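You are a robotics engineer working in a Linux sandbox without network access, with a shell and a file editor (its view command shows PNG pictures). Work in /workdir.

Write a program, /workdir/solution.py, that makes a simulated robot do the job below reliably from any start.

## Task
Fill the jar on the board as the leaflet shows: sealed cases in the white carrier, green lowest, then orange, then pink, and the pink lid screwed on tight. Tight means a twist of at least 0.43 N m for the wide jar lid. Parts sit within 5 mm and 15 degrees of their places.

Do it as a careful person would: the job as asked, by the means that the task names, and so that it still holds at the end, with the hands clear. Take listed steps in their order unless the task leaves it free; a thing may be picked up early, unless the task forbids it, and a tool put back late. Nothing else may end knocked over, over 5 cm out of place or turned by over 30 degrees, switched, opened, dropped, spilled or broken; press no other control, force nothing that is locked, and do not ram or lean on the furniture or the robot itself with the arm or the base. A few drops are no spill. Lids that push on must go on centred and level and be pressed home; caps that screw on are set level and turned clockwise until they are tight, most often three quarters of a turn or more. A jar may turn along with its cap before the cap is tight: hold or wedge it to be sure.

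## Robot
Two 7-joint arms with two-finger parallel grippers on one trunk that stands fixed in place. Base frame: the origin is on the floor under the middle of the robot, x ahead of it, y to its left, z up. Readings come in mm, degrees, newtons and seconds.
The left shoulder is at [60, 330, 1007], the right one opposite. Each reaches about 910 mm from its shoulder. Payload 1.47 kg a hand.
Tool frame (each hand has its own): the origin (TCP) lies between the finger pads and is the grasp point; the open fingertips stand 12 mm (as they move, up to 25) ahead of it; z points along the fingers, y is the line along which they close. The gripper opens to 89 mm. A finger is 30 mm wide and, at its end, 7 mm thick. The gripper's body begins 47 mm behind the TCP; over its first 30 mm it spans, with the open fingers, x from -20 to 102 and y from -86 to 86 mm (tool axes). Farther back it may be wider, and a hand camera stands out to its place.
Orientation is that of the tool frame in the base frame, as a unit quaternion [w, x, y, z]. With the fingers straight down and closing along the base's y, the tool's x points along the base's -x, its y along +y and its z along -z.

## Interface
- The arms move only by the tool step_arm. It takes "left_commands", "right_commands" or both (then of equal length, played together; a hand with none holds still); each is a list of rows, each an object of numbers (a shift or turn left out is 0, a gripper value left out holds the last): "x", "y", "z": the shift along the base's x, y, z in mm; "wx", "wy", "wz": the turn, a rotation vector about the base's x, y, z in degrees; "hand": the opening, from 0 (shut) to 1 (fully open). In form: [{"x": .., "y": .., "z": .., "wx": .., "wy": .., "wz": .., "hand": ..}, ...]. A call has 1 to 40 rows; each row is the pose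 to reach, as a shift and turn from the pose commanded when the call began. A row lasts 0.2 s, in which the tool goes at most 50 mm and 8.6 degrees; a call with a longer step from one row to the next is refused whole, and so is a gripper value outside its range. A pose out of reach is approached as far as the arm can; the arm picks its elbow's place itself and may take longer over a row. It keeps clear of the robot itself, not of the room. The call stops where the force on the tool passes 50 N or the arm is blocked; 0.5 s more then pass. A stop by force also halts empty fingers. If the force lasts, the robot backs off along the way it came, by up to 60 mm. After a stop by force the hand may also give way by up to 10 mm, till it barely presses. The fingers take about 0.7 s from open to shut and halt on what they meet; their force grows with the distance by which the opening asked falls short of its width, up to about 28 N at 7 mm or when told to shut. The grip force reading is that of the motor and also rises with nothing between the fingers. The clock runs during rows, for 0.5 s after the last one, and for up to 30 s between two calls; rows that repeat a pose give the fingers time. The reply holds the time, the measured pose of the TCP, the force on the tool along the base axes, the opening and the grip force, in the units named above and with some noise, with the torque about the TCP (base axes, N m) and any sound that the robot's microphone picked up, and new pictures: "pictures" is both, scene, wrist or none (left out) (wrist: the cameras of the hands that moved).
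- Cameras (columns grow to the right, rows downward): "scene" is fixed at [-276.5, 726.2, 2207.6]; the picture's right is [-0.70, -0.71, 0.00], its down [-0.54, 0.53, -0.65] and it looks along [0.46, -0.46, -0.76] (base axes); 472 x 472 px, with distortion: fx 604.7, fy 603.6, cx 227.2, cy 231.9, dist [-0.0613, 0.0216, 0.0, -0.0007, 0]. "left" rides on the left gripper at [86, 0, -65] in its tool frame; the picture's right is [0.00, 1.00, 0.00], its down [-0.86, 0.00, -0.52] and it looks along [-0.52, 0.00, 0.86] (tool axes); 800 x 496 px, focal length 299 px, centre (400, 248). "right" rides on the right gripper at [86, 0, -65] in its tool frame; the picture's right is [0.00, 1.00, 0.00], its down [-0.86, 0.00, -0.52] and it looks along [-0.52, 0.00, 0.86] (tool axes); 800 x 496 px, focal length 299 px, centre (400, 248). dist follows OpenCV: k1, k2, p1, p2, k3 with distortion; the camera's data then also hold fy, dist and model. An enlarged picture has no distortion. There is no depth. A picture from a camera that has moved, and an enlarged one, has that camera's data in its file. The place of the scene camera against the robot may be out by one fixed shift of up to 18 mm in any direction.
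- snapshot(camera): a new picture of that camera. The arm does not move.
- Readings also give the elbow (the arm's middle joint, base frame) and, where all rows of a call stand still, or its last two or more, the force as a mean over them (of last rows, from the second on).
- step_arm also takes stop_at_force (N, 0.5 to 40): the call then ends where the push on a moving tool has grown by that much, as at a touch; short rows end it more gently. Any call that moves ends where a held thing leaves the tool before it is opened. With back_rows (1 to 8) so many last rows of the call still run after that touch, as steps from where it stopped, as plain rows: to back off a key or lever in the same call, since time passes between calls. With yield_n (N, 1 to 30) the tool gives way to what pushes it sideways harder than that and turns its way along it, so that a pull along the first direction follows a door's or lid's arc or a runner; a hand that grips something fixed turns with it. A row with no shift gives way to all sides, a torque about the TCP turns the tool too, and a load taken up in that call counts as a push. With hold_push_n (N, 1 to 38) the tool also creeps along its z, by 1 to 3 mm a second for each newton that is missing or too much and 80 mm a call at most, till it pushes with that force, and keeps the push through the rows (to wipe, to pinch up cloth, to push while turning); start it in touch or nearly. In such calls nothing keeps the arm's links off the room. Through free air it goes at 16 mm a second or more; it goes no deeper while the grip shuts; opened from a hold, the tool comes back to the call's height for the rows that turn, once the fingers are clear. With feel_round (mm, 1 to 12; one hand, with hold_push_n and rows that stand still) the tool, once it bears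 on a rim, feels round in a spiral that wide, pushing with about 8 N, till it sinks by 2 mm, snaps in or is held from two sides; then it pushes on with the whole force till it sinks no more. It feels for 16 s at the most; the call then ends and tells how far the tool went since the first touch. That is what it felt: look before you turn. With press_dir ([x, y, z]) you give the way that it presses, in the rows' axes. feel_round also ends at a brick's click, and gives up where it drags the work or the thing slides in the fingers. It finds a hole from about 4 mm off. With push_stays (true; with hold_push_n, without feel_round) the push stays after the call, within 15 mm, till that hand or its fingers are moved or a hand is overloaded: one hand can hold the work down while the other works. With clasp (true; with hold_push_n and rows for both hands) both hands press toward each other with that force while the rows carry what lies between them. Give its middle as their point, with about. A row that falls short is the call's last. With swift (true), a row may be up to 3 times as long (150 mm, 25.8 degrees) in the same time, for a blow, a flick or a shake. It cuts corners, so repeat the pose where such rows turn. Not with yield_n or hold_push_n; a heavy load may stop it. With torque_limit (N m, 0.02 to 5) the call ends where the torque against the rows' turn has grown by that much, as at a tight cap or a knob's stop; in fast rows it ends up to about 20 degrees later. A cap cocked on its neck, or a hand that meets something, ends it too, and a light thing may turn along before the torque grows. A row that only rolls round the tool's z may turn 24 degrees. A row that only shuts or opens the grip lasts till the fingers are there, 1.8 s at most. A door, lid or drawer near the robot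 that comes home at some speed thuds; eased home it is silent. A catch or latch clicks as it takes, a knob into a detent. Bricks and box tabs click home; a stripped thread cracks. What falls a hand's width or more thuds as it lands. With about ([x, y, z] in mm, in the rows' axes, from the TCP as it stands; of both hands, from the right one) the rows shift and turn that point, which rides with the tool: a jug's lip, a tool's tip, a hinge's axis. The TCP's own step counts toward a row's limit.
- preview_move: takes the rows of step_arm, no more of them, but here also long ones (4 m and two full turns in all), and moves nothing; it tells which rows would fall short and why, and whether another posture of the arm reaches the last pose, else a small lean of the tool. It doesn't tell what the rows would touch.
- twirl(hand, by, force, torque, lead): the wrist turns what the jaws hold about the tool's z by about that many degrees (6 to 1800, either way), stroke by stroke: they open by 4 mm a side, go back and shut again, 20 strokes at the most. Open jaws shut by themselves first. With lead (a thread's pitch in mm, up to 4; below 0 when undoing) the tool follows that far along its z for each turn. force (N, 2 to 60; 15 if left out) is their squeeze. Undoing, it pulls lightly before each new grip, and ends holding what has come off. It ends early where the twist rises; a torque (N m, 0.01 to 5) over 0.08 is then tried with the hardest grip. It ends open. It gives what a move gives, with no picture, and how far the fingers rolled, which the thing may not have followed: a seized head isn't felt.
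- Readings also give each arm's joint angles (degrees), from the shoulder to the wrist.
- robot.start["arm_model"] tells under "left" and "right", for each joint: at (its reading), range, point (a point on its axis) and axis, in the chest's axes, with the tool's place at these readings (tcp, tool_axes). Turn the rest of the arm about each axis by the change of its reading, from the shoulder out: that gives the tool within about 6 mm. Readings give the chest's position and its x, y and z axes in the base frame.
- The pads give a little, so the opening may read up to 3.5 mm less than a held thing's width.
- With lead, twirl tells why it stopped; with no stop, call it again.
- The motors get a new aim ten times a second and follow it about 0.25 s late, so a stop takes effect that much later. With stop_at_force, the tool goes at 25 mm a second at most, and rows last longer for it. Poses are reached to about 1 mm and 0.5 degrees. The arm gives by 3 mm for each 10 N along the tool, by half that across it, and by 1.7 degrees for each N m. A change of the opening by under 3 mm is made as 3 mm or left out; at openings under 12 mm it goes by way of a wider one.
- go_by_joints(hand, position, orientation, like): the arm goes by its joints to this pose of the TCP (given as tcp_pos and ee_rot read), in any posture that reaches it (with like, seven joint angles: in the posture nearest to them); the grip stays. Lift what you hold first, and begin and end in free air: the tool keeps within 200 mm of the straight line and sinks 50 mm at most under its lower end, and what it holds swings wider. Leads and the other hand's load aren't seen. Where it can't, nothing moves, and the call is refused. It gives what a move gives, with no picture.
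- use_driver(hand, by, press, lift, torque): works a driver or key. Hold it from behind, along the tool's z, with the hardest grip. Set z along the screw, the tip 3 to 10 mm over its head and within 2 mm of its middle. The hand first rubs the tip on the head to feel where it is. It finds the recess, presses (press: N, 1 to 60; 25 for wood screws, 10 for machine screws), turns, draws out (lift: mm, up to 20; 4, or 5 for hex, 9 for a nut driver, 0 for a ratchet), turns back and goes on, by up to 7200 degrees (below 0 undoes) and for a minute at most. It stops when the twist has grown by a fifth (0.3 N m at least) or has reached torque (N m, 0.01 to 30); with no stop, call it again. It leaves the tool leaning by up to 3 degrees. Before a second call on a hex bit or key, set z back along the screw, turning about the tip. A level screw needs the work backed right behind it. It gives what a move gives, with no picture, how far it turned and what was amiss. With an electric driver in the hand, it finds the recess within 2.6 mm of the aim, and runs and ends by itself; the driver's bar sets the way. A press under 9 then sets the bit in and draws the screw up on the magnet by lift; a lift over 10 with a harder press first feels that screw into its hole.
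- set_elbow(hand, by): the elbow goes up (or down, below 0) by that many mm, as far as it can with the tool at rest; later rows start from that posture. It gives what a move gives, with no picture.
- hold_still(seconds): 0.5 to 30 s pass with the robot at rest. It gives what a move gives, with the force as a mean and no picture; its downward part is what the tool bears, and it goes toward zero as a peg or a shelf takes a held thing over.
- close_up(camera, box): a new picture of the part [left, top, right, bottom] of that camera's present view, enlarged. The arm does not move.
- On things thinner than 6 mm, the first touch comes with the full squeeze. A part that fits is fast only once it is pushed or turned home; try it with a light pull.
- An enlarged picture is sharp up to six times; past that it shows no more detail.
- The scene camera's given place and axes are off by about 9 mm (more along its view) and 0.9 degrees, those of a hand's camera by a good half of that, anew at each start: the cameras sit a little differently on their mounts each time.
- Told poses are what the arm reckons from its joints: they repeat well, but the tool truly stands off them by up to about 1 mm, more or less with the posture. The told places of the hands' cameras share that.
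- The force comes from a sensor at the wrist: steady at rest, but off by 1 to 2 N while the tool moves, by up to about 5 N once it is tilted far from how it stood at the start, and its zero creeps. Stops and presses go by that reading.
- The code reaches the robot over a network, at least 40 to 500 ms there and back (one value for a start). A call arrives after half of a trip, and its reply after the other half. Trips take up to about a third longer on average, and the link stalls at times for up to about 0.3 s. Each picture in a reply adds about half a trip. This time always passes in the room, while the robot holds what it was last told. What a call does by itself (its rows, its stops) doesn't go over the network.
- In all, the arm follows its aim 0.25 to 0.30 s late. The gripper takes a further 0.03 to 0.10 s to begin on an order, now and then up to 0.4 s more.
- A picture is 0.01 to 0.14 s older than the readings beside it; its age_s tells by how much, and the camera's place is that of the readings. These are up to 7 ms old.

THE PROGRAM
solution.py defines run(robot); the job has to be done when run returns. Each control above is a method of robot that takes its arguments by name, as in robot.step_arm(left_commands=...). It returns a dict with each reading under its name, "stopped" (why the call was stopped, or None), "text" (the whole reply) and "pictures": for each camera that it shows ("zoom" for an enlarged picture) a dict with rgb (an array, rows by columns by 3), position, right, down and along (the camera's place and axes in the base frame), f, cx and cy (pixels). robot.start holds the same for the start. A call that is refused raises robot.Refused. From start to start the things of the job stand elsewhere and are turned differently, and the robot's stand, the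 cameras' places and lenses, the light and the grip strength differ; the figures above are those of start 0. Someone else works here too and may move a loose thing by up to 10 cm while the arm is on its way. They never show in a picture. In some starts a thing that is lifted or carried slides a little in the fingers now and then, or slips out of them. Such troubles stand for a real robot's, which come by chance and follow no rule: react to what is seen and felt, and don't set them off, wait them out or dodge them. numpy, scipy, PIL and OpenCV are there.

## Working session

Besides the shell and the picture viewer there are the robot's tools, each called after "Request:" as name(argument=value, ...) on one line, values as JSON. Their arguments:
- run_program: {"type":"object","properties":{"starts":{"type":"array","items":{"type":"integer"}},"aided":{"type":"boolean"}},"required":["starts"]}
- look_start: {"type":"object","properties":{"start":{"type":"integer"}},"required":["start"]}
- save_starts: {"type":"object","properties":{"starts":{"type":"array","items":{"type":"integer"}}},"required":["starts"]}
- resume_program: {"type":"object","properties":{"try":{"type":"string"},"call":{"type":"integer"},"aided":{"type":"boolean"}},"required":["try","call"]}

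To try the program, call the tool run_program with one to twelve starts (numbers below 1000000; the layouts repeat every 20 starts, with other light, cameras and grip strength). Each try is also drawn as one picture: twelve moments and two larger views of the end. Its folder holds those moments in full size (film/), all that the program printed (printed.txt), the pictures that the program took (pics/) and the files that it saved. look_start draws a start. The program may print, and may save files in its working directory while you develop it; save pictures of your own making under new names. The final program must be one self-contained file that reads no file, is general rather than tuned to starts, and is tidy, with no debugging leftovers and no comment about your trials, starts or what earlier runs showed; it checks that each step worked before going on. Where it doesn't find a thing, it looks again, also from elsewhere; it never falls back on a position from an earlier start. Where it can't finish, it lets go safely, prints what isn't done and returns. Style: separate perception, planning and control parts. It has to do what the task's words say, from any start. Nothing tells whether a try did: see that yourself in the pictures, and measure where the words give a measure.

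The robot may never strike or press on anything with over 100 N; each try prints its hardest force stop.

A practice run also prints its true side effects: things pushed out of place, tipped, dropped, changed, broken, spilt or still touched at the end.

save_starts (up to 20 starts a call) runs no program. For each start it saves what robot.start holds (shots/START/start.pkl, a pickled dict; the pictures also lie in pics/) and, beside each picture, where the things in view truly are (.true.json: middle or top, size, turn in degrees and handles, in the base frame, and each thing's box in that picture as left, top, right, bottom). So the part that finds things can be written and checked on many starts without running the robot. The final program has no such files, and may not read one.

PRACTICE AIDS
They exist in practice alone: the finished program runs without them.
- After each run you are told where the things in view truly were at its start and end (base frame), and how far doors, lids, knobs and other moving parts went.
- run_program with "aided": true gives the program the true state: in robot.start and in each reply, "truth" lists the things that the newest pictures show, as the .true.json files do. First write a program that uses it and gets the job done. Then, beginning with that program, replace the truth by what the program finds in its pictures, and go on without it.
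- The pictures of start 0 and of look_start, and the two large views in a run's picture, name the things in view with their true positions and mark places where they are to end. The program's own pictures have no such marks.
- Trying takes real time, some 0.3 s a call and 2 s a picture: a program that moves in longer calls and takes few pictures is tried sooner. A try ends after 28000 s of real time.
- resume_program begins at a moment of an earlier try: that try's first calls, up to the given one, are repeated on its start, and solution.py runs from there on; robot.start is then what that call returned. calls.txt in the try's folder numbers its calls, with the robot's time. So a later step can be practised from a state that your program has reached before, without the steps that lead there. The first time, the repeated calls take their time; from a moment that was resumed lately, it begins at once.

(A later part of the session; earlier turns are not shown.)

```bash
cd /workdir; cat src/j_control.py src/k_job.py
```

```text
# =====================================================================================
# Control
# =====================================================================================


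class Trouble(Exception):
    """A step did not go as planned; the message says how."""


class Blocked(Trouble):
    """An arm did not get to where it was sent."""


class Arm:
    """One arm with its gripper, its camera and what it holds."""

    ROW_KEYS = ("x", "y", "z", "wx", "wy", "wz")

    def __init__(self, robot, name):
        self.robot, self.name = robot, name
        lens = robot.start["pictures"][name]
        self.lens = lens["f"], np.array([lens["cx"], lens["cy"]]), np.array(lens["rgb"].shape[1::-1])
        self.mount, self.finger_pictures = NOMINAL_MOUNT, []
        self.board_chroma = (0.25, -0.32)
        self.held = self.grip = None  # the thing in the fingers, and the tool's pose in its frame
        self.read(robot.start)
        self.aim = self.pose  # the pose last commanded, from which rows count

    def read(self, reply):
        w, x, y, z = reply[self.name + "_ee_rot"]
        self.pose = Pose(reply[self.name + "_tcp_pos"], Rotation.from_quat([x, y, z, w]).as_matrix())
        self.joints = np.array(reply[self.name + "_joint angles"], float)
        self.opening = float(reply[self.name + "_opening"])

    def command(self, control, goal, **arguments):
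        """Make one call that should end at the goal; returns its reply."""
        try:
            reply = getattr(self.robot, control)(**arguments)
        except self.robot.Refused as refusal:
            raise Blocked(f"the {self.name} arm refused a move: {refusal}") from None
        self.read(reply)
        self.aim = goal if goal and not reply["stopped"] and self.pose.near(goal, 3, 2) else self.pose
        if self.held:
            self.held.pose = self.pose * self.grip.inverse()
            if self.opening < self.held.part.width - 6:
                lost, self.held = self.held, None
                raise Trouble(f"the {lost.name} slipped out of the fingers")
        return reply

    def arrive(self, goal):
        if not self.pose.near(goal, 5, 3):
            raise Blocked(f"the {self.name} arm was stopped short of its goal")

    def swing(self, goal, joints):
        """Go by the joints through free air."""
        x, y, z, w = Rotation.from_matrix(goal.R).as_quat().tolist()
        self.command("go_by_joints", goal, hand=self.name, position=goal.p.tolist(), orientation=[w, x, y, z],
                     like=joints.tolist())
        self.arrive(goal)

    def rows(self, poses, stride):
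        rows, here = [], self.aim
        for pose in poses:
            step = here.step_to(pose)
            count = int(max(np.linalg.norm(step[:3]) / stride, np.linalg.norm(step[3:]) / 6.0)) + 1
            rows += [dict(zip(self.ROW_KEYS, self.aim.step_to(at).tolist())) for at in here.way_to(pose, count)]
            here = pose
        return {self.name + "_commands": rows}

    def glide(self, *poses):
        """Go straight from pose to pose."""
        goal = poses[-1]
        reply = self.command("step_arm", goal, **self.rows(poses, 28.0))
        if not reply["stopped"] and self.aim is not goal and self.pose.near(goal, 20, 8):
            self.command("step_arm", goal, **self.rows([goal], 28.0))
        self.arrive(goal)

    def feel(self, goal, force):
        """Go slowly toward a goal till something pushes back; returns how far short of it that was."""
        self.command("step_arm", goal, stop_at_force=force, **self.rows([goal], 5.0))
        return float(np.linalg.norm(self.pose.p - goal.p))

    def rub(self, goal, force):
        """Keep pressing along the fingers while going to a goal."""
        rows = self.rows([self.aim] * 5 + self.aim.way_to(goal, 8) + [goal], 5.0)
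        self.command("step_arm", None, hold_push_n=force, **rows)

    def screw(self, angle, torque, lead):
        """Turn what is between the fingers clockwise; returns the twist at which it stopped, or zero."""
        reply = self.command("twirl", None, hand=self.name, by=angle, force=20, torque=torque, lead=lead)
        why = reply["stopped"] or ""
        reached = re.search(r"([\d.]+) N m", why)
        return torque if "torque asked" in why else float(reached[1]) if reached else 0.0

    def set_opening(self, opening):
        if abs(opening - self.opening) > 2:
            self.command("step_arm", self.aim, **{self.name + "_commands": [{"hand": opening / FULL_OPENING}]})

    def seize(self, thing, grip):
        self.set_opening(max(thing.part.width - 11, 0))
        if abs(self.opening - thing.part.width) > 3:
            raise Trouble(f"the fingers did not close on the {thing.name}")
        self.held, self.grip = thing, grip

    def release(self, opening):
        thing, self.held = self.held, None
        self.set_opening(opening)
        return thing

    def view(self, picture):
        told = Pose(picture["position"], Rotation.from_matrix(np.c_[picture["right"], picture["down"],
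                                                                     picture["along"]]).as_matrix())
        self.pose = told * NOMINAL_MOUNT.inverse()
        screens = [(solid, self.pose) for solid in finger_solids(self.opening)]
        return View(picture, self.pose * self.mount, screens, self.board_chroma)

    def look(self):
        """The camera's whole view. With the fingers wide open, it also tells where the camera sits."""
        picture = self.robot.snapshot(camera=self.name)["pictures"][self.name]
        if self.opening > FULL_OPENING - 1.5 and len(self.finger_pictures) < 3:
            fit = measure_mount(self.finger_pictures + [picture])
            if fit.support > 0.6:
                self.mount = fit.pose
                self.finger_pictures.append(picture)
        return self.view(picture)

    def look_at(self, point, radius):
        """An enlarged view of a ball about a point."""
        focal, centre, size = self.lens
        q = (self.pose * self.mount).local(point)
        half = size / size[1] * np.clip(radius * focal * np.linalg.norm(q) / q[2] ** 2, size[1] / 12, size[1] / 2)
        middle = np.clip(centre + focal * q[:2] / q[2], half, size - half)
        reply = self.robot.close_up(camera=self.name, box=np.r_[middle - half, middle + half].tolist())
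        return self.view(reply["pictures"]["zoom"])
# =====================================================================================
# The job
# =====================================================================================

# Places for the left hand, mirrored for the right: to look for the board, and to wait.
FIRST_LOOKOUTS = [(330, 170, 1100), (450, 170, 1130), (400, 280, 1080)]
PARKING = (280, 390, 1280)
# Places over the board to look from: arm, x and y in the board's frame, turn of the hand against the arm.
LOOKOUTS = [("left", (-50, 130), 25), ("right", (-50, -130), 25), ("right", (-90, -250), 90),
            ("left", (-90, 250), 90), ("left", (-20, 60), 160), ("right", (-60, -60), 160)]
TRIES = 6


class Job:
    def __init__(self, robot):
        start = robot.start
        chest = Pose(start["chest position"], np.transpose(start["chest axes"]))
        self.chains = {name: Chain(start["arm_model"][name], chest) for name in SIDES}
        self.arms = {name: Arm(robot, name) for name in SIDES}
        self.arm = self.arms["right"]  # the one at work; the other is parked
        self.scene = self.planner = None

    # ---- Getting about ---------------------------------------------------------------

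    def travel(self, arm, goal):
        points = hand_wires(round(arm.opening))
        if arm.held:
            points = np.r_[points, arm.grip.local(arm.held.part.wires)]
        route = goal and self.planner.route(arm.name, arm.joints, goal, points)
        if not route:
            raise Trouble(f"the {arm.name} arm has no free way")
        for pose, joints in route:
            arm.swing(pose, joints)

    def downward(self, arm, place, swivel, pitch=0.0):
        """The tool pointing down at a place, swivelled outward from the line of its arm."""
        yaw = bearing(place - self.chains[arm.name].shoulder) + SIDES[arm.name] * swivel
        return Pose(place, turn([0, 0, yaw]) @ DOWN @ turn([0, pitch, 0]))

    def park(self, arm):
        goal = self.downward(arm, np.multiply(PARKING, [1, SIDES[arm.name], 1]), 60)
        if not arm.aim.near(goal, 10, 10):
            self.travel(arm, goal)

    def use(self, name):
        for arm in self.arms.values():
            if arm.name != name:
                self.park(arm)
        self.arm = self.arms[name]
        return self.arm

    def arm_order(self):
        return sorted(SIDES, key=lambda name: name != self.arm.name)

    def rise(self):
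        """Go straight up to the height of travel."""
        arm, height = self.arm, self.scene.board.p[2] + HOVER
        if arm.aim.p[2] < height - 5:
            clear = arm.aim.backed(STAND_OFF)
            top = clear.at_height(max(height, clear.p[2]))
            arm.glide(clear, self.chains[arm.name].leaned_in(top, top.p, 14) or top)

    # ---- Looking ---------------------------------------------------------------------

    def find_board(self):
        for place in FIRST_LOOKOUTS:
            for arm in sorted(self.arms.values(), key=lambda arm: abs(arm.pose.p[1])):
                goal = self.downward(arm, np.multiply(place, [1, SIDES[arm.name], 1]), 30)
                arm.swing(goal, self.chains[arm.name].solve(goal))
                arm.set_opening(FULL_OPENING)
            fit = find_board([arm.look() for arm in self.arms.values()])
            if fit.support > 0.25:
                self.scene = Scene(fit.pose)
                self.planner = Planner(self.scene, self.chains)
                return
        raise Trouble("the board with the jar was not found")

    def look_out(self, name, place, swivel):
        arm = self.use(name)
        goal = self.downward(arm, self.scene.board.apply([*place, 250]), swivel, 12)
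        self.travel(arm, self.chains[name].leaned_in(goal, goal.p, 24))
        arm.set_opening(FULL_OPENING)
        view = arm.look()
        view.board_chroma = arm.board_chroma = board_chroma(view, self.scene.board)
        return view

    def survey(self):
        """Find the jar closely, from two sides, and all that lies about."""
        wide, close = [], []
        for lookout in LOOKOUTS[:2]:
            wide.append(self.look_out(*lookout))
            close.append(self.arm.look_at(self.scene.board.apply(45 * UP), 95))
        fit = fit_jar(close, fit_jar(wide, self.scene.board, (5, 5, 5, 0, 0, 1)).pose)
        if fit.support < 0.25:
            raise Trouble("the jar was not seen clearly")
        self.scene.board = fit.pose
        for view in wide:
            self.scene.update(view)

    def search(self, kind):
        """The loose things of a kind; where none is known, they are looked for from place after place."""
        for lookout in LOOKOUTS:
            if not self.scene.lying(kind):
                self.scene.update(self.look_out(*lookout))
                self.scene.margin = 150.0
        if not self.scene.lying(kind):
            raise Trouble(f"no {Thing(kind, None).name} was found")
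        return sorted(self.scene.lying(kind), key=lambda thing: np.linalg.norm(thing.pose.p - self.arm.pose.p))

    def gauge_grip(self, view):
        """See how the thing sits in the fingers."""
        arm = self.arm
        view = view.behind(self.scene.load(arm.held)).within(arm.pose)
        fit = MODELS[arm.held.kind].fit([view], arm.grip.inverse(), (3, 0.7, 3, 2, 6, 2), (4, 2.5, 1.8, 1.2, 0.8))
        if fit.support < SURE:
            raise Trouble(f"the {arm.held.name} is not seen where it should be in the fingers")
        arm.grip, arm.held.pose = fit.pose.inverse(), arm.pose * fit.pose

    def gauge_jar(self, view):
        fit = fit_jar([view], self.scene.board, (3, 3, 1, 0, 0, 1))
        if fit.support < 0.25:
            raise Trouble("the jar is not seen where it was")
        self.scene.board = fit.pose

    def gauge_carrier(self, view, carrier):
        fit = CARRIER_MODEL.fit([view.behind(self.scene.load(carrier))], carrier.pose, (2.5, 2.5, 0.7, 0, 0, 4))
        if fit.support < 0.3:
            raise Trouble("the carrier is not seen where it was")
        carrier.pose = fit.pose

    # ---- Taking and leaving ----------------------------------------------------------

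    def approach(self, kind, plan):
        """Hover over a thing of this kind that was just seen to be there; returns the move planned for it."""
        things, confirmed = self.search(kind), False
        for _ in range(4):
            move = plan(things)
            if move is None:
                for thing in things:
                    self.scene.forget(thing)
                raise Trouble(f"no way was found to take the {things[0].name}")
            thing, arm = move.thing, self.use(move.arm)
            hover = self.planner.hover(arm.name, thing.part, move.grip, thing.pose)
            if not arm.aim.near(hover, 30, 25):
                self.travel(arm, hover)
            arm.set_opening(thing.part.opening)
            if confirmed:
                return move, hover
            self.scene.forget(thing)
            self.scene.update(arm.look(), within=260)
            confirmed = any(np.linalg.norm(seen.pose.p - thing.pose.p) < 30 for seen in self.scene.lying(kind))
            if confirmed and kind in LAYERS:
                self.scene.update(arm.look_at(self.search(kind)[0].middle, 42), kinds=[kind])
            things = self.search(kind)[:1]
        raise Trouble(f"the {things[0].name} is not seen in the same place twice")

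    def take(self, kind, plan):
        """Pick up a thing of this kind; returns the move planned for it."""
        move, hover = self.approach(kind, plan)
        arm, thing, way = self.arm, move.thing, [hover]
        try:
            for _ in range(3):
                arm.glide(*way, (thing.pose * move.grip).backed(STAND_OFF))
                view = arm.look_at(thing.middle, thing.part.radius + 8).behind(self.scene.load(thing))
                fit = MODELS[kind].fit([view], thing.pose, (3, 3, 3, 6, 6, 5))
                if fit.support < SURE:
                    raise Trouble(f"the {thing.name} is no longer where it was seen")
                believed, thing.pose, way = thing.pose, fit.pose.levelled() if fit.pose.tilt < 3.5 else fit.pose, []
                if not self.planner.has_room(thing, thing.pose * move.grip, 0.5):
                    raise Trouble(f"the {thing.name} lies otherwise than it seemed")
                if thing.pose.near(believed, 3.5, 6):
                    break
            tool = thing.pose * move.grip
            arm.glide(tool.backed(STAND_OFF - 12))
            if arm.feel(tool, 6) > 2.5:
                raise Blocked(f"the fingers met something on their way to the {thing.name}")
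            arm.seize(thing, move.grip)
        except Blocked:
            self.planner.failed.append((arm.name, thing.pose * move.grip))
            raise
        finally:
            self.scene.forget(thing)
        arm.glide(tool.backed(STAND_OFF), hover)
        return move

    def bring(self, goal):
        """Carry the held thing till it hovers over a pose."""
        hover = self.planner.hover(self.arm.name, self.arm.held.part, self.arm.grip, goal)
        self.travel(self.arm, hover)
        return hover

    def lay_down(self, rest):
        """Leave the held thing on the board, where it will rest in this pose."""
        arm = self.arm
        hover, tool = self.bring(rest), rest * arm.grip
        arm.glide(tool.backed(STAND_OFF), tool.shifted(10 * UP))
        arm.feel(tool.shifted(-1.5 * UP), 3)
        self.scene.loose.insert(0, arm.release(arm.held.part.opening))
        arm.glide(arm.aim.backed(STAND_OFF), hover)

    def recover(self):
        """After trouble, end with an empty hand clear of everything."""
        arm = self.arm
        if not arm.held and arm.opening < CASE_WIDTH + 2:
            arm.set_opening(min(arm.opening + 5, CASE_WIDTH + 4.5))
        self.rise()
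        if arm.held:
            rest = next(self.planner.rests(arm.name, arm.held, arm.grip, [np.eye(3)], 12), None)
            if rest is None:
                raise Trouble(f"there is no room to put the {arm.held.name} down")
            self.lay_down(rest)

    # ---- The steps -------------------------------------------------------------------

    def place_carrier(self):
        seats = [CARRIER_SEAT * Pose.level([0, 0, 0], angle) for angle in BAY_ANGLES]
        move = self.take("carrier", lambda things: self.planner.knob_move(
            things[0], [self.scene.board * seat for seat in seats], self.arm_order()))
        arm, seat = self.arm, self.scene.board.inverse() * move.goal
        hover = self.bring(move.goal)
        view = arm.look_at(self.scene.board.apply(90 * UP), 100)
        self.gauge_grip(view)
        self.gauge_jar(view.behind(arm.held.solids))
        tool = self.scene.board * seat * arm.grip
        arm.glide(self.planner.over_mouth(arm.name, CARRIER, arm.grip, self.scene.board * seat))
        if arm.feel(tool.shifted(-1.5 * UP), 4) > 6:
            raise Trouble("the carrier did not go down into the jar")
        self.scene.carrier = arm.release(CARRIER.opening)
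        self.scene.carrier.pose = self.scene.board * seat
        arm.glide(hover.at_height(self.scene.board.p[2] + HOVER))
        self.gauge_carrier(arm.look_at(self.scene.carrier.middle, 72), self.scene.carrier)
        if not self.scene.carrier.pose.near(self.scene.board * seat, 4.5, 10):
            raise Trouble("the carrier does not stand as it should")

    def pack_case(self, layer):
        colour, scene, planner = LAYERS[layer], self.scene, self.planner
        for _ in range(4):
            move = self.take(colour, lambda cases: planner.case_move(cases, layer, self.arm_order()))
            if move.bay is not None:
                break
            self.lay_down(move.goal)
        else:
            raise Trouble(f"the {colour} case could not be laid so that it can be packed")
        arm = self.arm
        hover = self.bring(move.goal)
        view = arm.look_at(scene.carrier.pose.apply(55 * UP), 66)
        self.gauge_grip(view)
        if not planner.suits_bay(arm.grip):
            raise Trouble(f"the {colour} case has shifted in the fingers")
        self.gauge_carrier(view.behind(arm.held.solids), scene.carrier)
        seat = scene.seat(layer, move.bay)
        tool = planner.in_bay(arm.grip, seat)
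        mouth = planner.over_mouth(arm.name, CASE, arm.grip, seat)
        arm.glide(mouth)
        if arm.feel(tool, 4) > 5:
            raise Trouble(f"the {colour} case did not go down its bay")
        arm.release(CASE_WIDTH + 4.5)
        scene.packed[layer, move.bay] = case_seat(layer, move.bay)
        arm.glide(mouth, hover)
        view = arm.look_at(scene.carrier.middle, 66)
        self.gauge_carrier(view, scene.carrier)
        fit = scene.seated(view, scene.carrier, layer, move.bay)
        scene.packed[layer, move.bay] = fit.pose
        if fit.support < SURE or scene.crooked(4.5, 12):
            print(f"a {colour} case does not seem to sit in its place")

    def set_right(self, carrier, place):
        """Turn and slide a case onto its seat with the fingertips; the carrier stands on the board."""
        plan = self.planner.pressing(carrier, carrier.pose, place, self.arm_order())
        if plan is None:
            raise Trouble("no way was found to set a crooked case right")
        name, hover, start, end = plan
        arm = self.use(name)
        if not arm.aim.near(hover, 30, 25):
            self.travel(arm, hover)
        arm.set_opening(PRESS_OPENING)
        arm.glide(hover, start.backed(8))
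        if arm.feel(start.backed(-3), 3) > 6:
            raise Trouble("the fingers met something on their way to a crooked case")
        arm.rub(end.at_height(arm.aim.p[2]), 5)
        arm.glide(end.backed(STAND_OFF), hover)
        arm.set_opening(CASE.opening)
        view = arm.look_at(carrier.middle, 66)
        self.gauge_carrier(view, carrier)
        self.scene.packed[place] = self.scene.seated(view, carrier, *place).pose

    def gauge_lid(self):
        """The pose of the lid on the jar, in the board's frame."""
        board = self.scene.board
        fit = LID_MODEL.fit([self.arm.look_at(board.apply(JAR_HEIGHT * UP), 80).within(board)], Pose(LID_HOME * UP),
                            (3, 3, 5, 4, 4, 0), (5, 3, 2, 1.2, 0.8))
        if fit.support < 0.3:
            raise Trouble("the lid is not seen on the jar")
        return fit.pose

    def close_jar(self):
        scene = self.scene
        move = self.take("lid", lambda things: self.planner.knob_move(
            things[0], [scene.board * Pose.level(LID_LOOSE * UP, yaw) for yaw in range(0, 360, 30)], self.arm_order()))
        arm, seat = self.arm, scene.board.inverse() * move.goal
        hover = self.bring(move.goal)
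        view = arm.look_at(scene.board.apply(90 * UP), 100)
        self.gauge_grip(view)
        self.gauge_jar(view.behind(arm.held.solids))
        arm.glide(self.planner.over_mouth(arm.name, LID, arm.grip, scene.board * seat))
        if abs(arm.feel((scene.board * seat * arm.grip).shifted(-8 * UP), 5) - 8) > 4:
            raise Trouble("the lid did not go onto the jar's neck")
        loose = self.gauge_lid()
        arm.held = None
        for _ in range(3):
            twist = arm.screw(400, 1.3 * LID_TIGHT, LID_PITCH)
            if twist > 1.1 * LID_TIGHT:
                break
        arm.set_opening(LID.opening)
        tight = self.gauge_lid()
        self.rise()
        print(f"twist {twist}, sank {loose.p[2] - tight.p[2]:.1f}, tilt {tight.tilt:.1f}")

    def persist(self, step, *arguments):
        for tries_left in reversed(range(TRIES)):
            try:
                return step(*arguments)
            except Trouble as trouble:
                if not tries_left:
                    raise
                print(f"Trying again: {trouble}.")
                self.recover()

    def run(self):
        self.find_board()
        self.persist(self.survey)
        self.persist(self.place_carrier)
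        for layer, colour in enumerate(LAYERS):
            while self.scene.missing(colour):
                self.persist(self.pack_case, layer)
        self.persist(self.close_jar)
        self.park(self.arm)


def run(robot):
    job = Job(robot)
    try:
        job.run()
    except Trouble as trouble:
        print(f"Not done: {trouble}.")
```

```bash
cd /workdir; cat dev/debug.py; cat exp/drop3.py; ls runs | tail -20; ls runs/018_start106 | head -30
```

```text
# ---------------- development layer (not part of the final program) ----------------
import pickle as _pk, time as _time, os as _os, traceback as _tb
np.set_printoptions(suppress=True, precision=1, linewidth=200)
_LOG=[None]; _N=[0]; _T=[0.0]; _JOB=[None]
def _log(*a):
    if _LOG[0] is None: _LOG[0]=open('log.txt','w')
    print('[%3d %5.1f]'%(_N[0],_T[0]),*a,file=_LOG[0],flush=True)
def _ps(p): return '%s yaw %.1f tilt %.1f'%(p.p,p.yaw,p.tilt)
def _strip(r):
    r=dict(r)
    if r.get('pictures'): r['pictures']={k:{a:(b if a!='rgb' else cv2.imencode('.png',b)[1]) for a,b in p.items()} for k,p in r['pictures'].items()}
    return r
class _Proxy:
    def __init__(s,robot,start):
        s._r=robot; s.start=start; s.Refused=robot.Refused; s._f=open('replies.pkl','wb'); _pk.dump(('start',{},_strip(start)),s._f)
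    def __getattr__(s,name):
        fn=getattr(s._r,name)
        def call(**kw):
            _N[0]+=1
            try: r=fn(**kw)
            except s.Refused as e:
                _log('REFUSED',name,e); _pk.dump((name,kw,str(e)),s._f); s._f.flush(); raise
            _T[0]=r.get('time_s',_T[0]) or _T[0]
            _pk.dump((name,kw,_strip(r)),s._f); s._f.flush()
            return r
        return call
_cmd=Arm.command
def _command(self,control,goal,**kw):
    class R:
        Refused=self.robot.Refused
    box={}; rob=self.robot
    def f(**k): box['r']=getattr(rob,control)(**k); return box['r']
    r_=R(); setattr(r_,control,f); self.robot=r_
    try: return _cmd(self,control,goal,**kw)
    finally:
        self.robot=rob
        if 'r' in box:
            r=box['r']; n=self.name; t=r['text']
            extra=[l for l in t[t.index('chest axes'):].split('\n')[1:] if not l.startswith(('head pan','stopped in'))] if 'chest axes' in t else []
            e=goal.step_to(self.pose) if goal else np.zeros(6)
            _log(n[0],control[:4],'touch' if 'stop_at_force' in kw else '',self.pose.p,'err',e,'open',self.opening,'F',r[n+'_ft_force'],'T',r[n+'_ft_torque'],'j7 %.0f'%self.joints[6],(r['stopped'] or '')[:70],' '.join(extra).strip() if control!='twirl' else t[t.index('fingers rolled'):].replace('\n','; '))
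Arm.command=_command
_view=Arm.view
def _v(self,picture):
    before=self.pose; v=_view(self,picture); _log('   view',self.name[0],'f %.0f'%v.f,'pose drift',before.step_to(self.pose)); return v
Arm.view=_v
_fit=Model.fit; _depth=[0]
def _f(self,views,pose,freedom,*a):
    fit=_fit(self,views,pose,freedom,*a)
    if not _depth[0]: _log('   fit',[k for k,m in MODELS.items() if m is self],'sup %.2f'%fit.support,_ps(fit.pose),'moved',pose.step_to(fit.pose))
    return fit
Model.fit=_f
_spot=Scene.spot
def _s(self,view,kind,within):
    _depth[0]+=1
    try: fits=_spot(self,view,kind,within)
    finally: _depth[0]-=1
    for f in fits:
        if f.support>0: _log('   spot',kind,'sup %.2f'%f.support,_ps(f.pose),'rested',self.rested(Thing(kind,f.pose),view.camera.p).p,'seal %.2f'%sealed(view,kind,f.pose) if kind in LAYERS else '')
    return fits
Scene.spot=_s
_seated=Scene.seated
def _se(self,view,carrier,layer,bay):
    _depth[0]+=1
    try: f=_seated(self,view,carrier,layer,bay)
    finally: _depth[0]-=1
    d=case_seat(layer,bay).inverse()*f.pose
    _log('   SEAT',layer,bay,'%.1f %.1f %.1f %.1f %.1f %.2f'%(d.yaw,*d.p,d.tilt,f.support)); return f
Scene.seated=_se
def _wrapfit(name):
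    fn=globals()[name]
    def g(*a,**k):
        fit=fn(*a,**k); _log('  ',name,'sup %.2f'%fit.support,_ps(fit.pose if name!='measure_mount' else NOMINAL_MOUNT.inverse()*fit.pose)); return fit
    globals()[name]=g
for _n in('fit_jar','find_board','measure_mount'): _wrapfit(_n)
def _wrapplan(name):
    fn=getattr(Planner,name)
    def g(self,*a):
        t=_time.time(); m=fn(self,*a)
        _log('   plan',name,'%.1fs'%(_time.time()-t),m and (m.arm,m.thing.kind,_ps(m.thing.pose),'grip',BAY_GRIPS.index(m.grip) if m.grip in BAY_GRIPS else 'slant %.0f'%slant(m.grip),'bay',m.bay,'goal',_ps(m.goal)))
        return m
    setattr(Planner,name,g)
for _n in('case_move','knob_move'): _wrapplan(_n)
_print=print
def print(*a,**k):
    if 'file' not in k: _log('PRINT',*a); a=('[%d]'%_N[0],)+a
    _print(*a,**k)
def _dumpable(o):
    if isinstance(o,Pose): return ('Pose',o.p,o.R)
    if isinstance(o,Thing): return ('Thing',o.kind,_dumpable(o.pose))
    if isinstance(o,list): return [_dumpable(x) for x in o]
    if isinstance(o,dict): return {k:_dumpable(x) for k,x in o.items()}
    return o
def _undump(o):
    if isinstance(o,tuple) and len(o)==3 and isinstance(o[0],str) and o[0]=='Pose': return Pose(o[1],o[2])
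    if isinstance(o,tuple) and len(o)==3 and isinstance(o[0],str) and o[0]=='Thing': return Thing(o[1],_undump(o[2]))
    if isinstance(o,list): return [_undump(x) for x in o]
    if isinstance(o,dict): return {k:_undump(x) for k,x in o.items()}
    return o
def _checkpoint(job):
    if job.scene is None: return
    st=dict(scene=_dumpable(vars(job.scene)),arm=job.arm.name,start=_strip(job.arm.robot.start),
            arms={n:_dumpable({k:(v if k!='finger_pictures' else [0,0,0]) for k,v in vars(a).items() if k!='robot'}) for n,a in job.arms.items()})
    _os.makedirs('ck',exist_ok=True); _pk.dump(st,open('ck/%d.pkl'%_N[0],'wb'))
def _unstrip(r):
    r=dict(r)
    if r.get('pictures'): r['pictures']={k:{a:(b if a!='rgb' else cv2.imdecode(b,-1)) for a,b in p.items()} for k,p in r['pictures'].items()}
    return r
def _restore(robot,path):
    st=_pk.load(open(path,'rb')); px=_Proxy(robot,_unstrip(st['start'])); job=Job(px)
    job.scene=Scene(None); vars(job.scene).update(_undump(st['scene'])); job.planner=Planner(job.scene,job.chains)
    for n,a in st['arms'].items(): vars(job.arms[n]).update(_undump(a))
    job.arm=job.arms[st['arm']]; _N[0]=int(_os.path.basename(path)[:-4])
    return job
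def _wrapstep(name):
    fn=getattr(Job,name)
    def g(self,*a,**k):
        _checkpoint(self); _log('=====',name,*[x for x in a if isinstance(x,(int,str))])
        try: return fn(self,*a,**k)
        finally: _checkpoint(self)
    setattr(Job,name,g)
for _n in('survey','place_carrier','pack_case','close_jar','recover'): _wrapstep(_n)
_run=run
def run(robot):
    t0=_time.time()
    try:
        if 'RESUME' in globals(): RESUME(robot)
        else: _run(_Proxy(robot,robot.start))
    except Exception:
        _log(_tb.format_exc()); _print(_tb.format_exc()[-600:])
    _print('calls',_N[0],'robot s',_T[0],'real s %.0f'%(_time.time()-t0))
def RESUME(robot):
    job=Job(_Proxy(robot,robot.start)); job.find_board(); job.survey(); sc=job.scene; P=job.planner
    car=sc.lying('carrier')[0]; Z=sc.board.p[2]
    out=lambda side: grip_at(CASE,[-10,0,CASE_HEIGHT/2-9],side,-10 if side==0 else 10)
    choice={}
    def plan(cases):
        for a in job.arm_order():
          for c in cases:
            for g,side in ((BAY_GRIPS[0],0),(BAY_GRIPS[2],180)):
                if not P.can_take(a,c,g,c.pose): continue
                for b in range(3):
                    seat=car.pose*case_seat(0,b); j=job.chains[a].solve(seat*out(side)); j2=job.chains[a].solve((seat*g).shifted(90*UP))
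                    if j is None or j2 is None or abs(j[6])>150: continue
                    saved=sc.loose; sc.loose=[t for t in saved if t is not c]
                    ok=P.clear([seat*out(side)],hand_wires(48),3,but=car); sc.loose=saved
                    if not ok: continue
                    for sp in sorted(itertools.islice(P.free_spots(c),200),key=lambda p:np.linalg.norm(p-seat.p))[:25]:
                        r=Pose(sp+9.1*UP,seat.R)
                        if P.can_take(a,c,g,r,5) and P.can_take(a,c,out(side),r,5) and P.clear((r*g).shifted(75*UP).way_to((seat*g).shifted(75*UP),6),hand_wires(40),5,but=car):
                            choice.update(bay=b,side=side); return Move(a,c,g,r)
    m=job.persist(job.take,'green',plan); job.lay_down(m.goal); arm=job.arm; home=m.goal; side=choice['side']; bay=choice['bay']
    sc.loose=[t for t in sc.loose if t.kind!='carrier' and t is not m.thing]
    if side==180: PRESSES.reverse()
    seat=car.pose*case_seat(0,bay)
    up=lambda t,h=Z+125: t.at_height(h)
    arm.glide(up(home*m.grip,Z+150),up(seat*m.grip,Z+150)); job.gauge_carrier(arm.look_at(car.middle,70),car); car.pose=car.pose.at_height(Z)
    arm.glide(up(home*m.grip,Z+150))
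    v=arm.look_at(home.p,42); home=MODELS['green'].fit([v],home,(3,3,0.3,0,0,5)).pose
    V=[(4,10,39.2,0,0),(4,6,38.2,-1.5,0),(4,16,38.2,-1.5,0),(4,10,38.2,-1.5,1)]
    th=Thing('green',home); t0=_time.time()
    for k in range(200):
        if _time.time()-t0>2400: break
        inset,depth,op,h,loosen=V[k%len(V)]
        seat=car.pose*case_seat(0,bay)
        g=grip_at(CASE,[-inset,0,CASE_HEIGHT/2-depth],side)
        arm.set_opening(45); arm.glide((home*g).backed(14),home*g); arm.seize(th,g)
        arm.glide(up(home*g),up(seat*g),(seat*g).at_height(Z+72+h+8),(seat*g).at_height(Z+72+h))
        if loosen: arm.command('step_arm',arm.aim,**{arm.name+'_commands':[{'hand':33.4/FULL_OPENING}]})
        arm.release(op)
        arm.glide(up(seat*g,Z+150))
        v=arm.look_at(car.pose.apply(30*UP),62)
        sc.packed={(0,bay):case_seat(0,bay)}
        job.gauge_carrier(v,car); car.pose=car.pose.at_height(Z)
        f=sc.seated(v,car,0,bay); d=case_seat(0,bay).inverse()*f.pose; sc.packed[0,bay]=f.pose
        _log('DROP',k%len(V),'%.1f %.1f %.1f %.1f %.2f'%(d.yaw,d.p[0],d.p[1],d.tilt,f.support))
        if abs(d.yaw)>6:
            job.set_right(car,(0,bay)); car.pose=car.pose.at_height(Z); e=case_seat(0,bay).inverse()*sc.packed[0,bay]
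            _log('NUDGE %.1f %.1f %.1f -> %.1f %.1f %.1f'%(d.yaw,*d.p[:2],e.yaw,*e.p[:2])); d=e
        seat=car.pose*case_seat(0,bay)
        o=out(side); o2=Pose(o.p-[d.p[0],0,0],o.R)
        arm.set_opening(48); arm.glide((seat*o).shifted(70*UP),(seat*o).shifted(12*UP),seat*o); arm.seize(th,o2)
        arm.glide(up(seat*o),up(home*o2),(home*o2).shifted(10*UP),(home*o2).shifted(0.5*UP)); arm.release(45)
015_start101
015_start102
015_start103
015_start104
015_start105
015_start106
015_start107
016_start107
017_start102
017_start104
017_start105
017_start106
017_start108
017_start109
018_start105
018_start106
018_start125
018_start126
018_start145
018_start146
calls.txt
ck
film
film.png
log.txt
pics
printed.txt
replies.pkl
solution.py
```

```bash
cd /workdir; for s in 106:259 146:34 125:200 126:50; do st=${s%:*}; c=${s#*:}; echo "=== $st call $c"; grep -v drift runs/018_start$st/log.txt | awk -v c=$c '{n=substr($0,2,3)+0; if (n>=c-7 && n<=c+2) print}' | cut -c1-230; done
```

```text
=== 106 call 259
[252 412.6] r step  [332.2   8.7 832. ] err [ 0.4 -0.4  0.9  0.  -0.1 -0.3] open 34.7 F [0.4, 0.9, 0.1] T [-0.11, 0.03, 0.02] j7 -135  
[253 413.9] r step  [331.6   8.8 831.6] err [-0.2 -0.3  0.5  0.  -0.1 -0.3] open 38.1 F [0.2, 0.7, 0.1] T [-0.08, 0.01, 0.02] j7 -135  
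[254 415.3] r step  [331.9   9.  911.9] err [ 0.1 -0.1  1.3  0.1 -0.2 -0.3] open 38.1 F [-0.3, 0.7, 0.3] T [-0.08, -0.07, 0.01] j7 -128  
[255 415.3]    fit ['carrier'] sup 0.59 [355.3  10.2 760.9] yaw 62.3 tilt 0.0 moved [-0.   0.2  0.3 -0.  -0.  -0. ]
[255 415.3]    SEAT 0 1 -0.2 -1.3 0.0 0.4 0.1 0.70
[255 415.3] DROP 2 -0.2 -1.3 0.0 0.1 0.70
[256 417.3] r step  [331.6   9.  911.5] err [-0.2 -0.1  0.9  0.  -0.1 -0.3] open 48.0 F [0.2, 0.7, 0.1] T [-0.08, 0.01, 0.01] j7 -128  
[257 419.2] r step  [334.    8.9 797. ] err [ 0.4 -0.4  0.2  0.2 -0.1 -0.1] open 48.0 F [-0.1, 0.7, 0.7] T [-0.09, -0.02, 0.01] j7 -122  
[258 420.4] r step  [334.    8.9 797.1] err [ 0.4 -0.4  0.3  0.2 -0.1 -0.1] open 35.2 F [0.2, 0.4, 0.3] T [-0.04, 0.01, 0.02] j7 -122  
[259 422.8] r step  [333.3  91.4 857.3] err [ 0.1  0.4 62.9 -0.   0.  -0.2] open 24.0 F [0.2, 0.6, 0.2] T [-0.06, 0.01, 0.0] j7 -115 stopped in row 9 (right hand): the held thing left the tool; the comma heard: thud
[259 422.8] Traceback (most recent call last):
=== 146 call 34
[ 27  60.2] r step  [333.4 107.7 925.5] err [ 0.2 -0.2 -0.4 -0.1  0.1 -0.2] open 45.2 F [0.0, -0.1, -0.1] T [0.01, 0.0, 0.01] j7 -121  
[ 28  62.0] r step  [330.5   9.6 911.5] err [-0.3 -0.2  0.6  0.1  0.1 -0.2] open 45.2 F [0.1, -0.4, 0.1] T [0.06, 0.01, 0.0] j7 -128  
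[ 29  62.0]    fit ['carrier'] sup 0.64 [355.1   9.5 760.5] yaw 60.1 tilt 0.0 moved [ 0.8 -0.  -0.4 -0.   0.   0.8]
[ 30  64.1] r step  [333.2 107.9 910.2] err [-0.  -0.  -0.7 -0.2  0.2 -0.2] open 45.2 F [0.7, -0.3, -0.3] T [0.04, 0.1, 0.02] j7 -121  
[ 31  64.1]    fit ['green'] sup 0.79 [329.4 108.2 770. ] yaw 179.1 tilt 0.0 moved [ 0.2  0.3  0.  -0.  -0.  -0.2]
[ 32  66.2] r step  [333.1 108.6 793.7] err [-0.3  0.4  0.2 -0.1  0.1 -0. ] open 45.2 F [0.2, -0.3, 0.3] T [0.03, 0.04, 0.0] j7 -120  
[ 33  67.3] r step  [333.1 108.6 793.8] err [-0.3  0.4  0.3 -0.1  0.1 -0. ] open 35.1 F [0.4, -0.2, 0.3] T [0.01, 0.08, 0.01] j7 -120  
[ 34  68.9] r step  [333.3 106.  884.5] err [ 1.7 96.6 51.6 -0.1  0.1 -1. ] open 23.9 F [0.2, -0.3, -0.3] T [0.03, 0.03, 0.0] j7 -121 stopped in row 5 (right hand): the held thing left the tool; the comma 
[ 34  68.9] Traceback (most recent call last):
=== 125 call 200
[193 291.1] l step  [280.7  66.8 794.7] err [-0.4  0.1 -1.7  0.2  0.3 -0. ] open 48.0 F [0.0, 0.5, 0.2] T [-0.06, 0.01, 0.0] j7 -117  
[194 292.4] l step  [280.7  66.9 794.9] err [-0.4  0.2 -1.5  0.2  0.3 -0. ] open 35.3 F [-0.2, 0.5, 0.4] T [-0.06, 0.0, 0.0] j7 -117  
[195 295.2] l step  [282.8 141.1 791.9] err [-0.8  0.3 -2.1  0.5  0.2 -0.2] open 35.3 F [0.0, 0.3, 0.3] T [-0.04, 0.02, 0.0] j7 -122  
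[196 296.2] l step  [282.7 141.2 791.9] err [-0.9  0.4 -2.1  0.5  0.2 -0.2] open 45.3 F [0.1, 0.3, 0.4] T [-0.04, 0.03, 0.0] j7 -122  
[197 297.4] l step  [283.1 140.5 787.7] err [ 0.6 -0.3  0.8 -0.1  0.2 -0.3] open 45.3 F [-1.1, 0.4, 5.5] T [-0.19, -0.09, -0.03] j7 -139  
[198 298.5] l step  [283.7 139.4 788.6] err [ 1.2 -1.4  1.7 -0.2 -0.3 -0.5] open 34.7 F [-0.6, -0.9, 6.2] T [-0.24, -0.11, -0.03] j7 -138  
[199 301.1] l step  [281.7  63.  842.7] err [ 2.3 -3.9 12.   0.1 -0.6 -0. ] open 34.7 F [-4.0, 4.4, 28.0] T [0.32, -0.13, 0.19] j7 -134  
[200 302.1] l step  [282.2  62.4 839.9] err [ 2.8 -4.5  9.2  0.1 -0.5 -0.3] open 34.7 F [-0.7, 0.6, -1.7] T [-0.05, -0.08, 0.01] j7 -134 stopped in row 1 (left hand): the force on the tool passed its limit a stops so far: 1, the h
[200 302.1] Traceback (most recent call last):
=== 126 call 50
[ 43  83.7] r step  [335.5 108.4 796.1] err [-0.4 -0.5 -0.2  0.1 -0.  -0.2] open 45.3 F [0.1, 0.1, 0.0] T [-0.01, 0.01, 0.01] j7 -116  
[ 44  84.8] r step  [335.9 108.  795.9] err [-0.  -0.9 -0.4 -0.   0.  -0.3] open 35.3 F [0.0, -0.1, 0.5] T [0.01, -0.01, 0.01] j7 -116  
[ 45  87.7] r step  [334.6   9.9 835.2] err [ 1.   1.1  5.1  0.3 -0.5 -0.1] open 34.7 F [0.3, 1.3, 5.2] T [0.1, -0.2, 0.01] j7 -127  
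[ 46  88.7] r step  [334.7   8.8 828.6] err [ 1.1  0.  -1.5  0.2  0.1 -0.1] open 34.7 F [0.3, 0.8, 5.4] T [0.07, -0.11, 0.02] j7 -128  
[ 47  90.6] r step  [334.9   8.5 828.8] err [ 1.3 -0.3 -1.3  0.2  0.  -0.2] open 38.1 F [-0.1, -0.1, 0.1] T [0.0, -0.01, 0.0] j7 -128  
[ 48  92.0] r step  [332.3   7.2 905.1] err [-1.3 -1.6 -4.5 -0.2  0.5 -0.2] open 38.1 F [-0.1, -0.1, 0.2] T [0.02, 0.0, -0.01] j7 -130  
[ 49  92.9] r step  [334.1   8.4 908.6] err [ 0.5 -0.4 -1.  -0.3 -0.   0.3] open 38.1 F [-0.2, -0.1, -0.1] T [0.02, -0.02, 0.0] j7 -130  
[ 50  92.9]    fit ['carrier'] sup 0.25 [357.    8.6 759.5] yaw 60.6 tilt 0.0 moved [-0.2 -0.2 -0.1 -0.  -0.   0.5]
[ 50  92.9] Traceback (most recent call last):
```

```bash
cd /workdir; cat dev/see.py; for st in 106 146 125 126; do ls runs/018_start$st/pics | tail -3; done; ls runs/018_start146/film
```

```text
exec(open('/workdir/dev/lib.py').read())
def replies(d):
    out=[]
    with open(d+'/replies.pkl','rb') as f:
        while True:
            try: out.append(pickle.load(f))
            except EOFError: return out
def picture(R,n):
    p=dict(list(R[n][2]['pictures'].values())[0]); p['rgb']=cv2.imdecode(p['rgb'],-1); return p
def rundir(a): return a if '/' in a else sorted(glob.glob('/workdir/runs/*_start'+a))[-1]
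if __name__=='__main__':
    ims=[]; cols=3; sc=0.66
    for a in sys.argv[1:]:
        if a[0]=='c': cols=int(a[1:]); continue
        if a[0]=='s': sc=float(a[1:]); continue
        d,ns=a.split(':'); R=replies(rundir(d))
        for n in ns.split(','):
            im=show_img(View(picture(R,int(n)),Pose())); ims.append(text(cv2.resize(im,None,fx=sc,fy=sc,interpolation=cv2.INTER_AREA),f'{d}:{n}'))
    tile(ims,cols)
282_zoom.png
294_zoom.json
294_zoom.png
036_zoom.png
038_zoom.json
038_zoom.png
216_zoom.png
224_zoom.json
224_zoom.png
046_zoom.png
063_zoom.json
063_zoom.png
00_0s.png
01_9s.png
02_14s.png
03_14s.png
04_34s.png
05_39s.png
06_45s.png
07_54s.png
08_60s.png
09_60s.png
10_66s.png
11_69s.png
```

```bash
cd /workdir; grep -v drift runs/018_start126/log.txt | awk '{n=substr($0,2,3)+0; if (n>=30 && n<=46) print}' | cut -c1-200; grep -v drift runs/018_start125/log.txt | awk '{n=substr($0,2,3)+0; if (n>=182 && n<=193) print}' | cut -c1-200; python3 dev/see.py 126:50,38 125:191 c3 s0.66
```

```text
[ 30  64.4] r step  [335.  108.3 909.1] err [ 0.  -0.7 -0.5 -0.2  0.   0.1] open 45.3 F [0.0, -0.2, 0.0] T [0.04, 0.0, 0.0] j7 -119  
[ 31  64.4]    fit ['green'] sup 0.73 [331.9 108.9 768.8] yaw 178.9 tilt 0.0 moved [ 0.9 -0.1  0.1  0.  -0.   0.2]
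[ 32  66.5] r step  [335.5 108.4 791.8] err [-0.4 -0.5 -0.5 -0.   0.  -0.1] open 45.3 F [0.0, 0.1, 0.2] T [-0.01, -0.01, 0.01] j7 -119  
[ 33  67.6] r step  [335.5 108.2 792. ] err [-0.4 -0.7 -0.3 -0.   0.  -0.1] open 34.7 F [-0.1, -0.1, 0.3] T [0.01, -0.02, 0.01] j7 -119  
[ 34  70.6] r step  [333.2   8.2 831.3] err [-0.5 -0.6 -0.3 -0.   0.1 -0.1] open 34.7 F [0.0, 0.0, 0.1] T [0.0, 0.0, 0.01] j7 -128  
[ 35  71.7] r step  [334.    8.1 831.5] err [ 0.3 -0.7 -0.1 -0.   0.1 -0.1] open 39.1 F [0.0, -0.2, 0.1] T [0.02, -0.01, 0.01] j7 -128  
[ 36  73.1] r step  [333.8   8.2 910.4] err [ 0.1 -0.6  0.8  0.1  0.  -0.1] open 39.1 F [0.0, -0.1, -0.1] T [0.01, -0.01, 0.0] j7 -129  
[ 37  73.1]    fit ['carrier'] sup 0.62 [357.1   8.8 760.4] yaw 60.1 tilt 0.0 moved [-0.1  0.   0.8 -0.  -0.   0. ]
[ 37  73.1]    SEAT 0 1 -0.1 -0.0 1.6 0.4 0.5 0.69
[ 37  73.1] DROP 0 -0.1 -0.0 1.6 0.5 0.69
[ 38  74.9] r step  [334.    8.  909.9] err [ 0.3 -0.8  0.3 -0.   0.1 -0.1] open 48.0 F [-0.1, -0.3, -0.1] T [0.04, -0.01, 0.0] j7 -129  
[ 39  76.8] r step  [335.3   7.9 795.5] err [-0.1 -0.9 -0.3 -0.   0.1  0.2] open 48.0 F [-0.1, 0.0, 0.2] T [0.01, -0.01, 0.0] j7 -110  
[ 40  78.0] r step  [335.1   8.  795.7] err [-0.3 -0.8 -0.1 -0.   0.1  0.2] open 34.7 F [0.0, 0.1, 0.0] T [-0.02, 0.0, 0.0] j7 -110  
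[ 41  81.2] r step  [337.8 108.4 794.2] err [ 0.1 -0.4  0.8 -0.  -0.3  0.1] open 35.3 F [-0.6, -0.9, 3.3] T [-0.04, 0.01, 0.01] j7 -103  
[ 42  82.3] r step  [337.9 108.5 793.2] err [ 0.2 -0.3 -0.2 -0.   0.4  0.1] open 45.3 F [-0.1, 0.1, 0.2] T [-0.01, -0.01, 0.0] j7 -104  
[ 43  83.7] r step  [335.5 108.4 796.1] err [-0.4 -0.5 -0.2  0.1 -0.  -0.2] open 45.3 F [0.1, 0.1, 0.0] T [-0.01, 0.01, 0.01] j7 -116  
[ 44  84.8] r step  [335.9 108.  795.9] err [-0.  -0.9 -0.4 -0.   0.  -0.3] open 35.3 F [0.0, -0.1, 0.5] T [0.01, -0.01, 0.01] j7 -116  
[ 45  87.7] r step  [334.6   9.9 835.2] err [ 1.   1.1  5.1  0.3 -0.5 -0.1] open 34.7 F [0.3, 1.3, 5.2] T [0.1, -0.2, 0.01] j7 -127  
[ 46  88.7] r step  [334.7   8.8 828.6] err [ 1.1  0.  -1.5  0.2  0.1 -0.1] open 34.7 F [0.3, 0.8, 5.4] T [0.07, -0.11, 0.02] j7 -128  
[182 274.3] l step  [281.1  66.2 830.8] err [ 0.1  0.9  0.1 -0.1  0.   0. ] open 38.1 F [-0.3, 0.5, 0.2] T [-0.06, -0.03, 0.0] j7 -132  
[183 275.5] l step  [280.7  66.5 910.4] err [-0.3  1.2  0.2 -0.2 -0.1  0. ] open 38.1 F [-0.1, 0.8, 0.3] T [-0.11, -0.01, 0.0] j7 -132  
[184 275.5]    fit ['carrier'] sup 0.63 [303.5  64.7 760.5] yaw 54.2 tilt 0.0 moved [-0.9  1.2  0.3  0.   0.  -1.5]
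[184 275.5]    SEAT 0 1 6.0 -1.8 4.2 0.1 1.4 0.40
[184 275.5] DROP 1 6.0 -1.8 4.2 1.4 0.40
[185 277.5] l step  [280.8  66.4 910.1] err [-0.2  1.1 -0.1 -0.1  0.   0. ] open 12.7 F [-0.2, 0.7, 0.1] T [-0.09, -0.02, 0.0] j7 -132  
[186 279.1] l step  [277.6  63.8 813.7] err [ 0.   0.7 -0.6  0.   0.2 -0. ] open 12.7 F [0.1, 0.5, 0.2] T [-0.07, 0.02, 0.01] j7 -131  
[187 280.4] l step touch [277.7  63.6 807.9] err [ 0.1  0.5  4.6 -0.1  0.  -0. ] open 12.7 F [-0.1, 0.3, 0.4] T [-0.04, -0.01, 0.0] j7 -131 stopped in row 3 (left hand): the force on the tool changed 
[188 283.9] l step  [276.3  67.5 807.9] err [0. 0. 0. 0. 0. 0.] open 12.7 F [-0.6, 0.4, 5.4] T [-0.03, 0.0, 0.02] j7 -137  
[189 285.8] l step  [276.8  63.4 923.9] err [-0.8  0.3 -1.3  0.3  0.2 -0.4] open 12.7 F [-0.3, 0.5, 0.1] T [-0.07, -0.04, 0.0] j7 -130  
[190 287.1] l step  [276.9  63.5 924. ] err [-0.7  0.4 -1.2  0.3  0.2 -0.4] open 45.0 F [-0.3, 0.6, -0.1] T [-0.07, -0.03, 0.0] j7 -130  
[191 287.1]    fit ['carrier'] sup 0.63 [302.7  64.3 760.5] yaw 53.5 tilt 0.0 moved [-0.8 -0.4  0.3  0.   0.  -0.6]
[191 287.1]    SEAT 0 1 -2.7 -0.6 3.6 0.3 0.4 0.75
[191 287.1] NUDGE 6.0 -1.8 4.2 -> -2.7 -0.6 3.6
[192 289.1] l step  [276.9  63.5 924. ] err [-0.7  0.4 -1.2  0.3  0.2 -0.4] open 48.0 F [-0.3, 0.5, 0.1] T [-0.07, -0.03, 0.0] j7 -130  
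[193 291.1] l step  [280.7  66.8 794.7] err [-0.4  0.1 -1.7  0.2  0.3 -0. ] open 48.0 F [0.0, 0.5, 0.2] T [-0.06, 0.01, 0.0] j7 -117  Traceback (most recent call last):
  File "/workdir/dev/see.py", line 18, in <module>
    im=show_img(View(picture(R,int(n)),Pose())); ims.append(text(cv2.resize(im,None,fx=sc,fy=sc,interpolation=cv2.INTER_AREA),f'{d}:{n}'))
                     ~~~~~~~^^^^^^^^^^
  File "/workdir/dev/see.py", line 9, in picture
    p=dict(list(R[n][2]['pictures'].values())[0]); p['rgb']=cv2.imdecode(p['rgb'],-1); return p
           ~~~~~~~~~~~~~~~~~~~~~~~~~~~~~~~~~~^^^
IndexError: list index out of range
```

View /tmp/a.png

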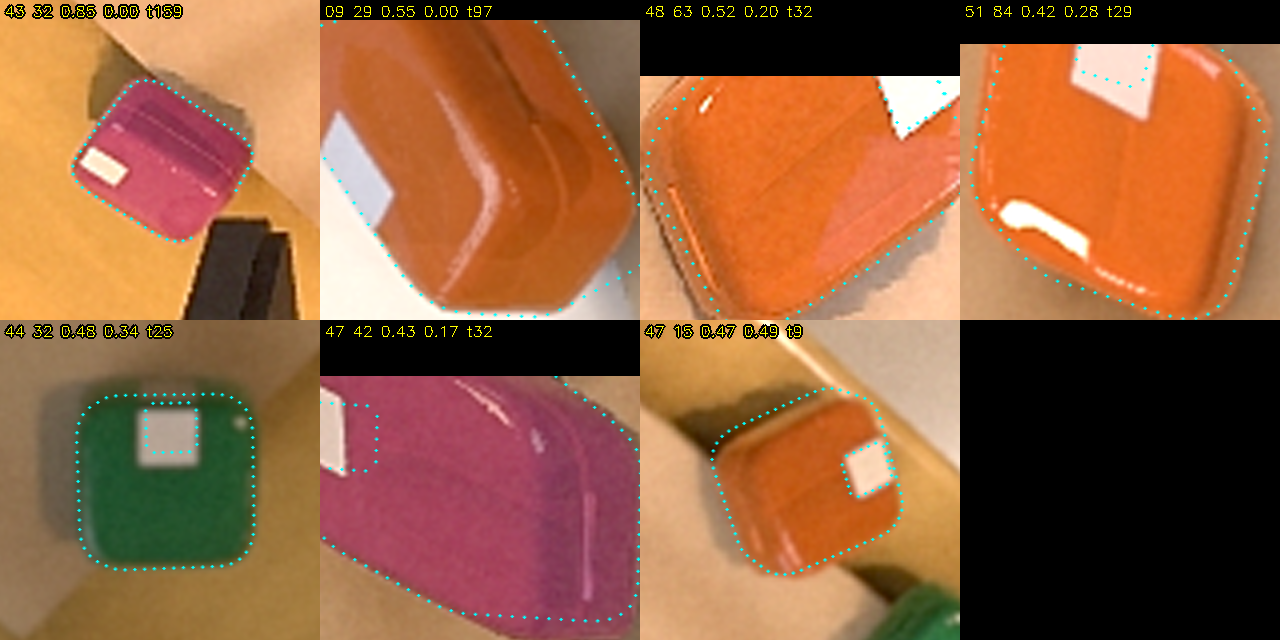

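```bash
cd /workdir; python3 dev/see.py 126:50,37 125:191,184 c2 s0.75
```

```text
(no output)
```

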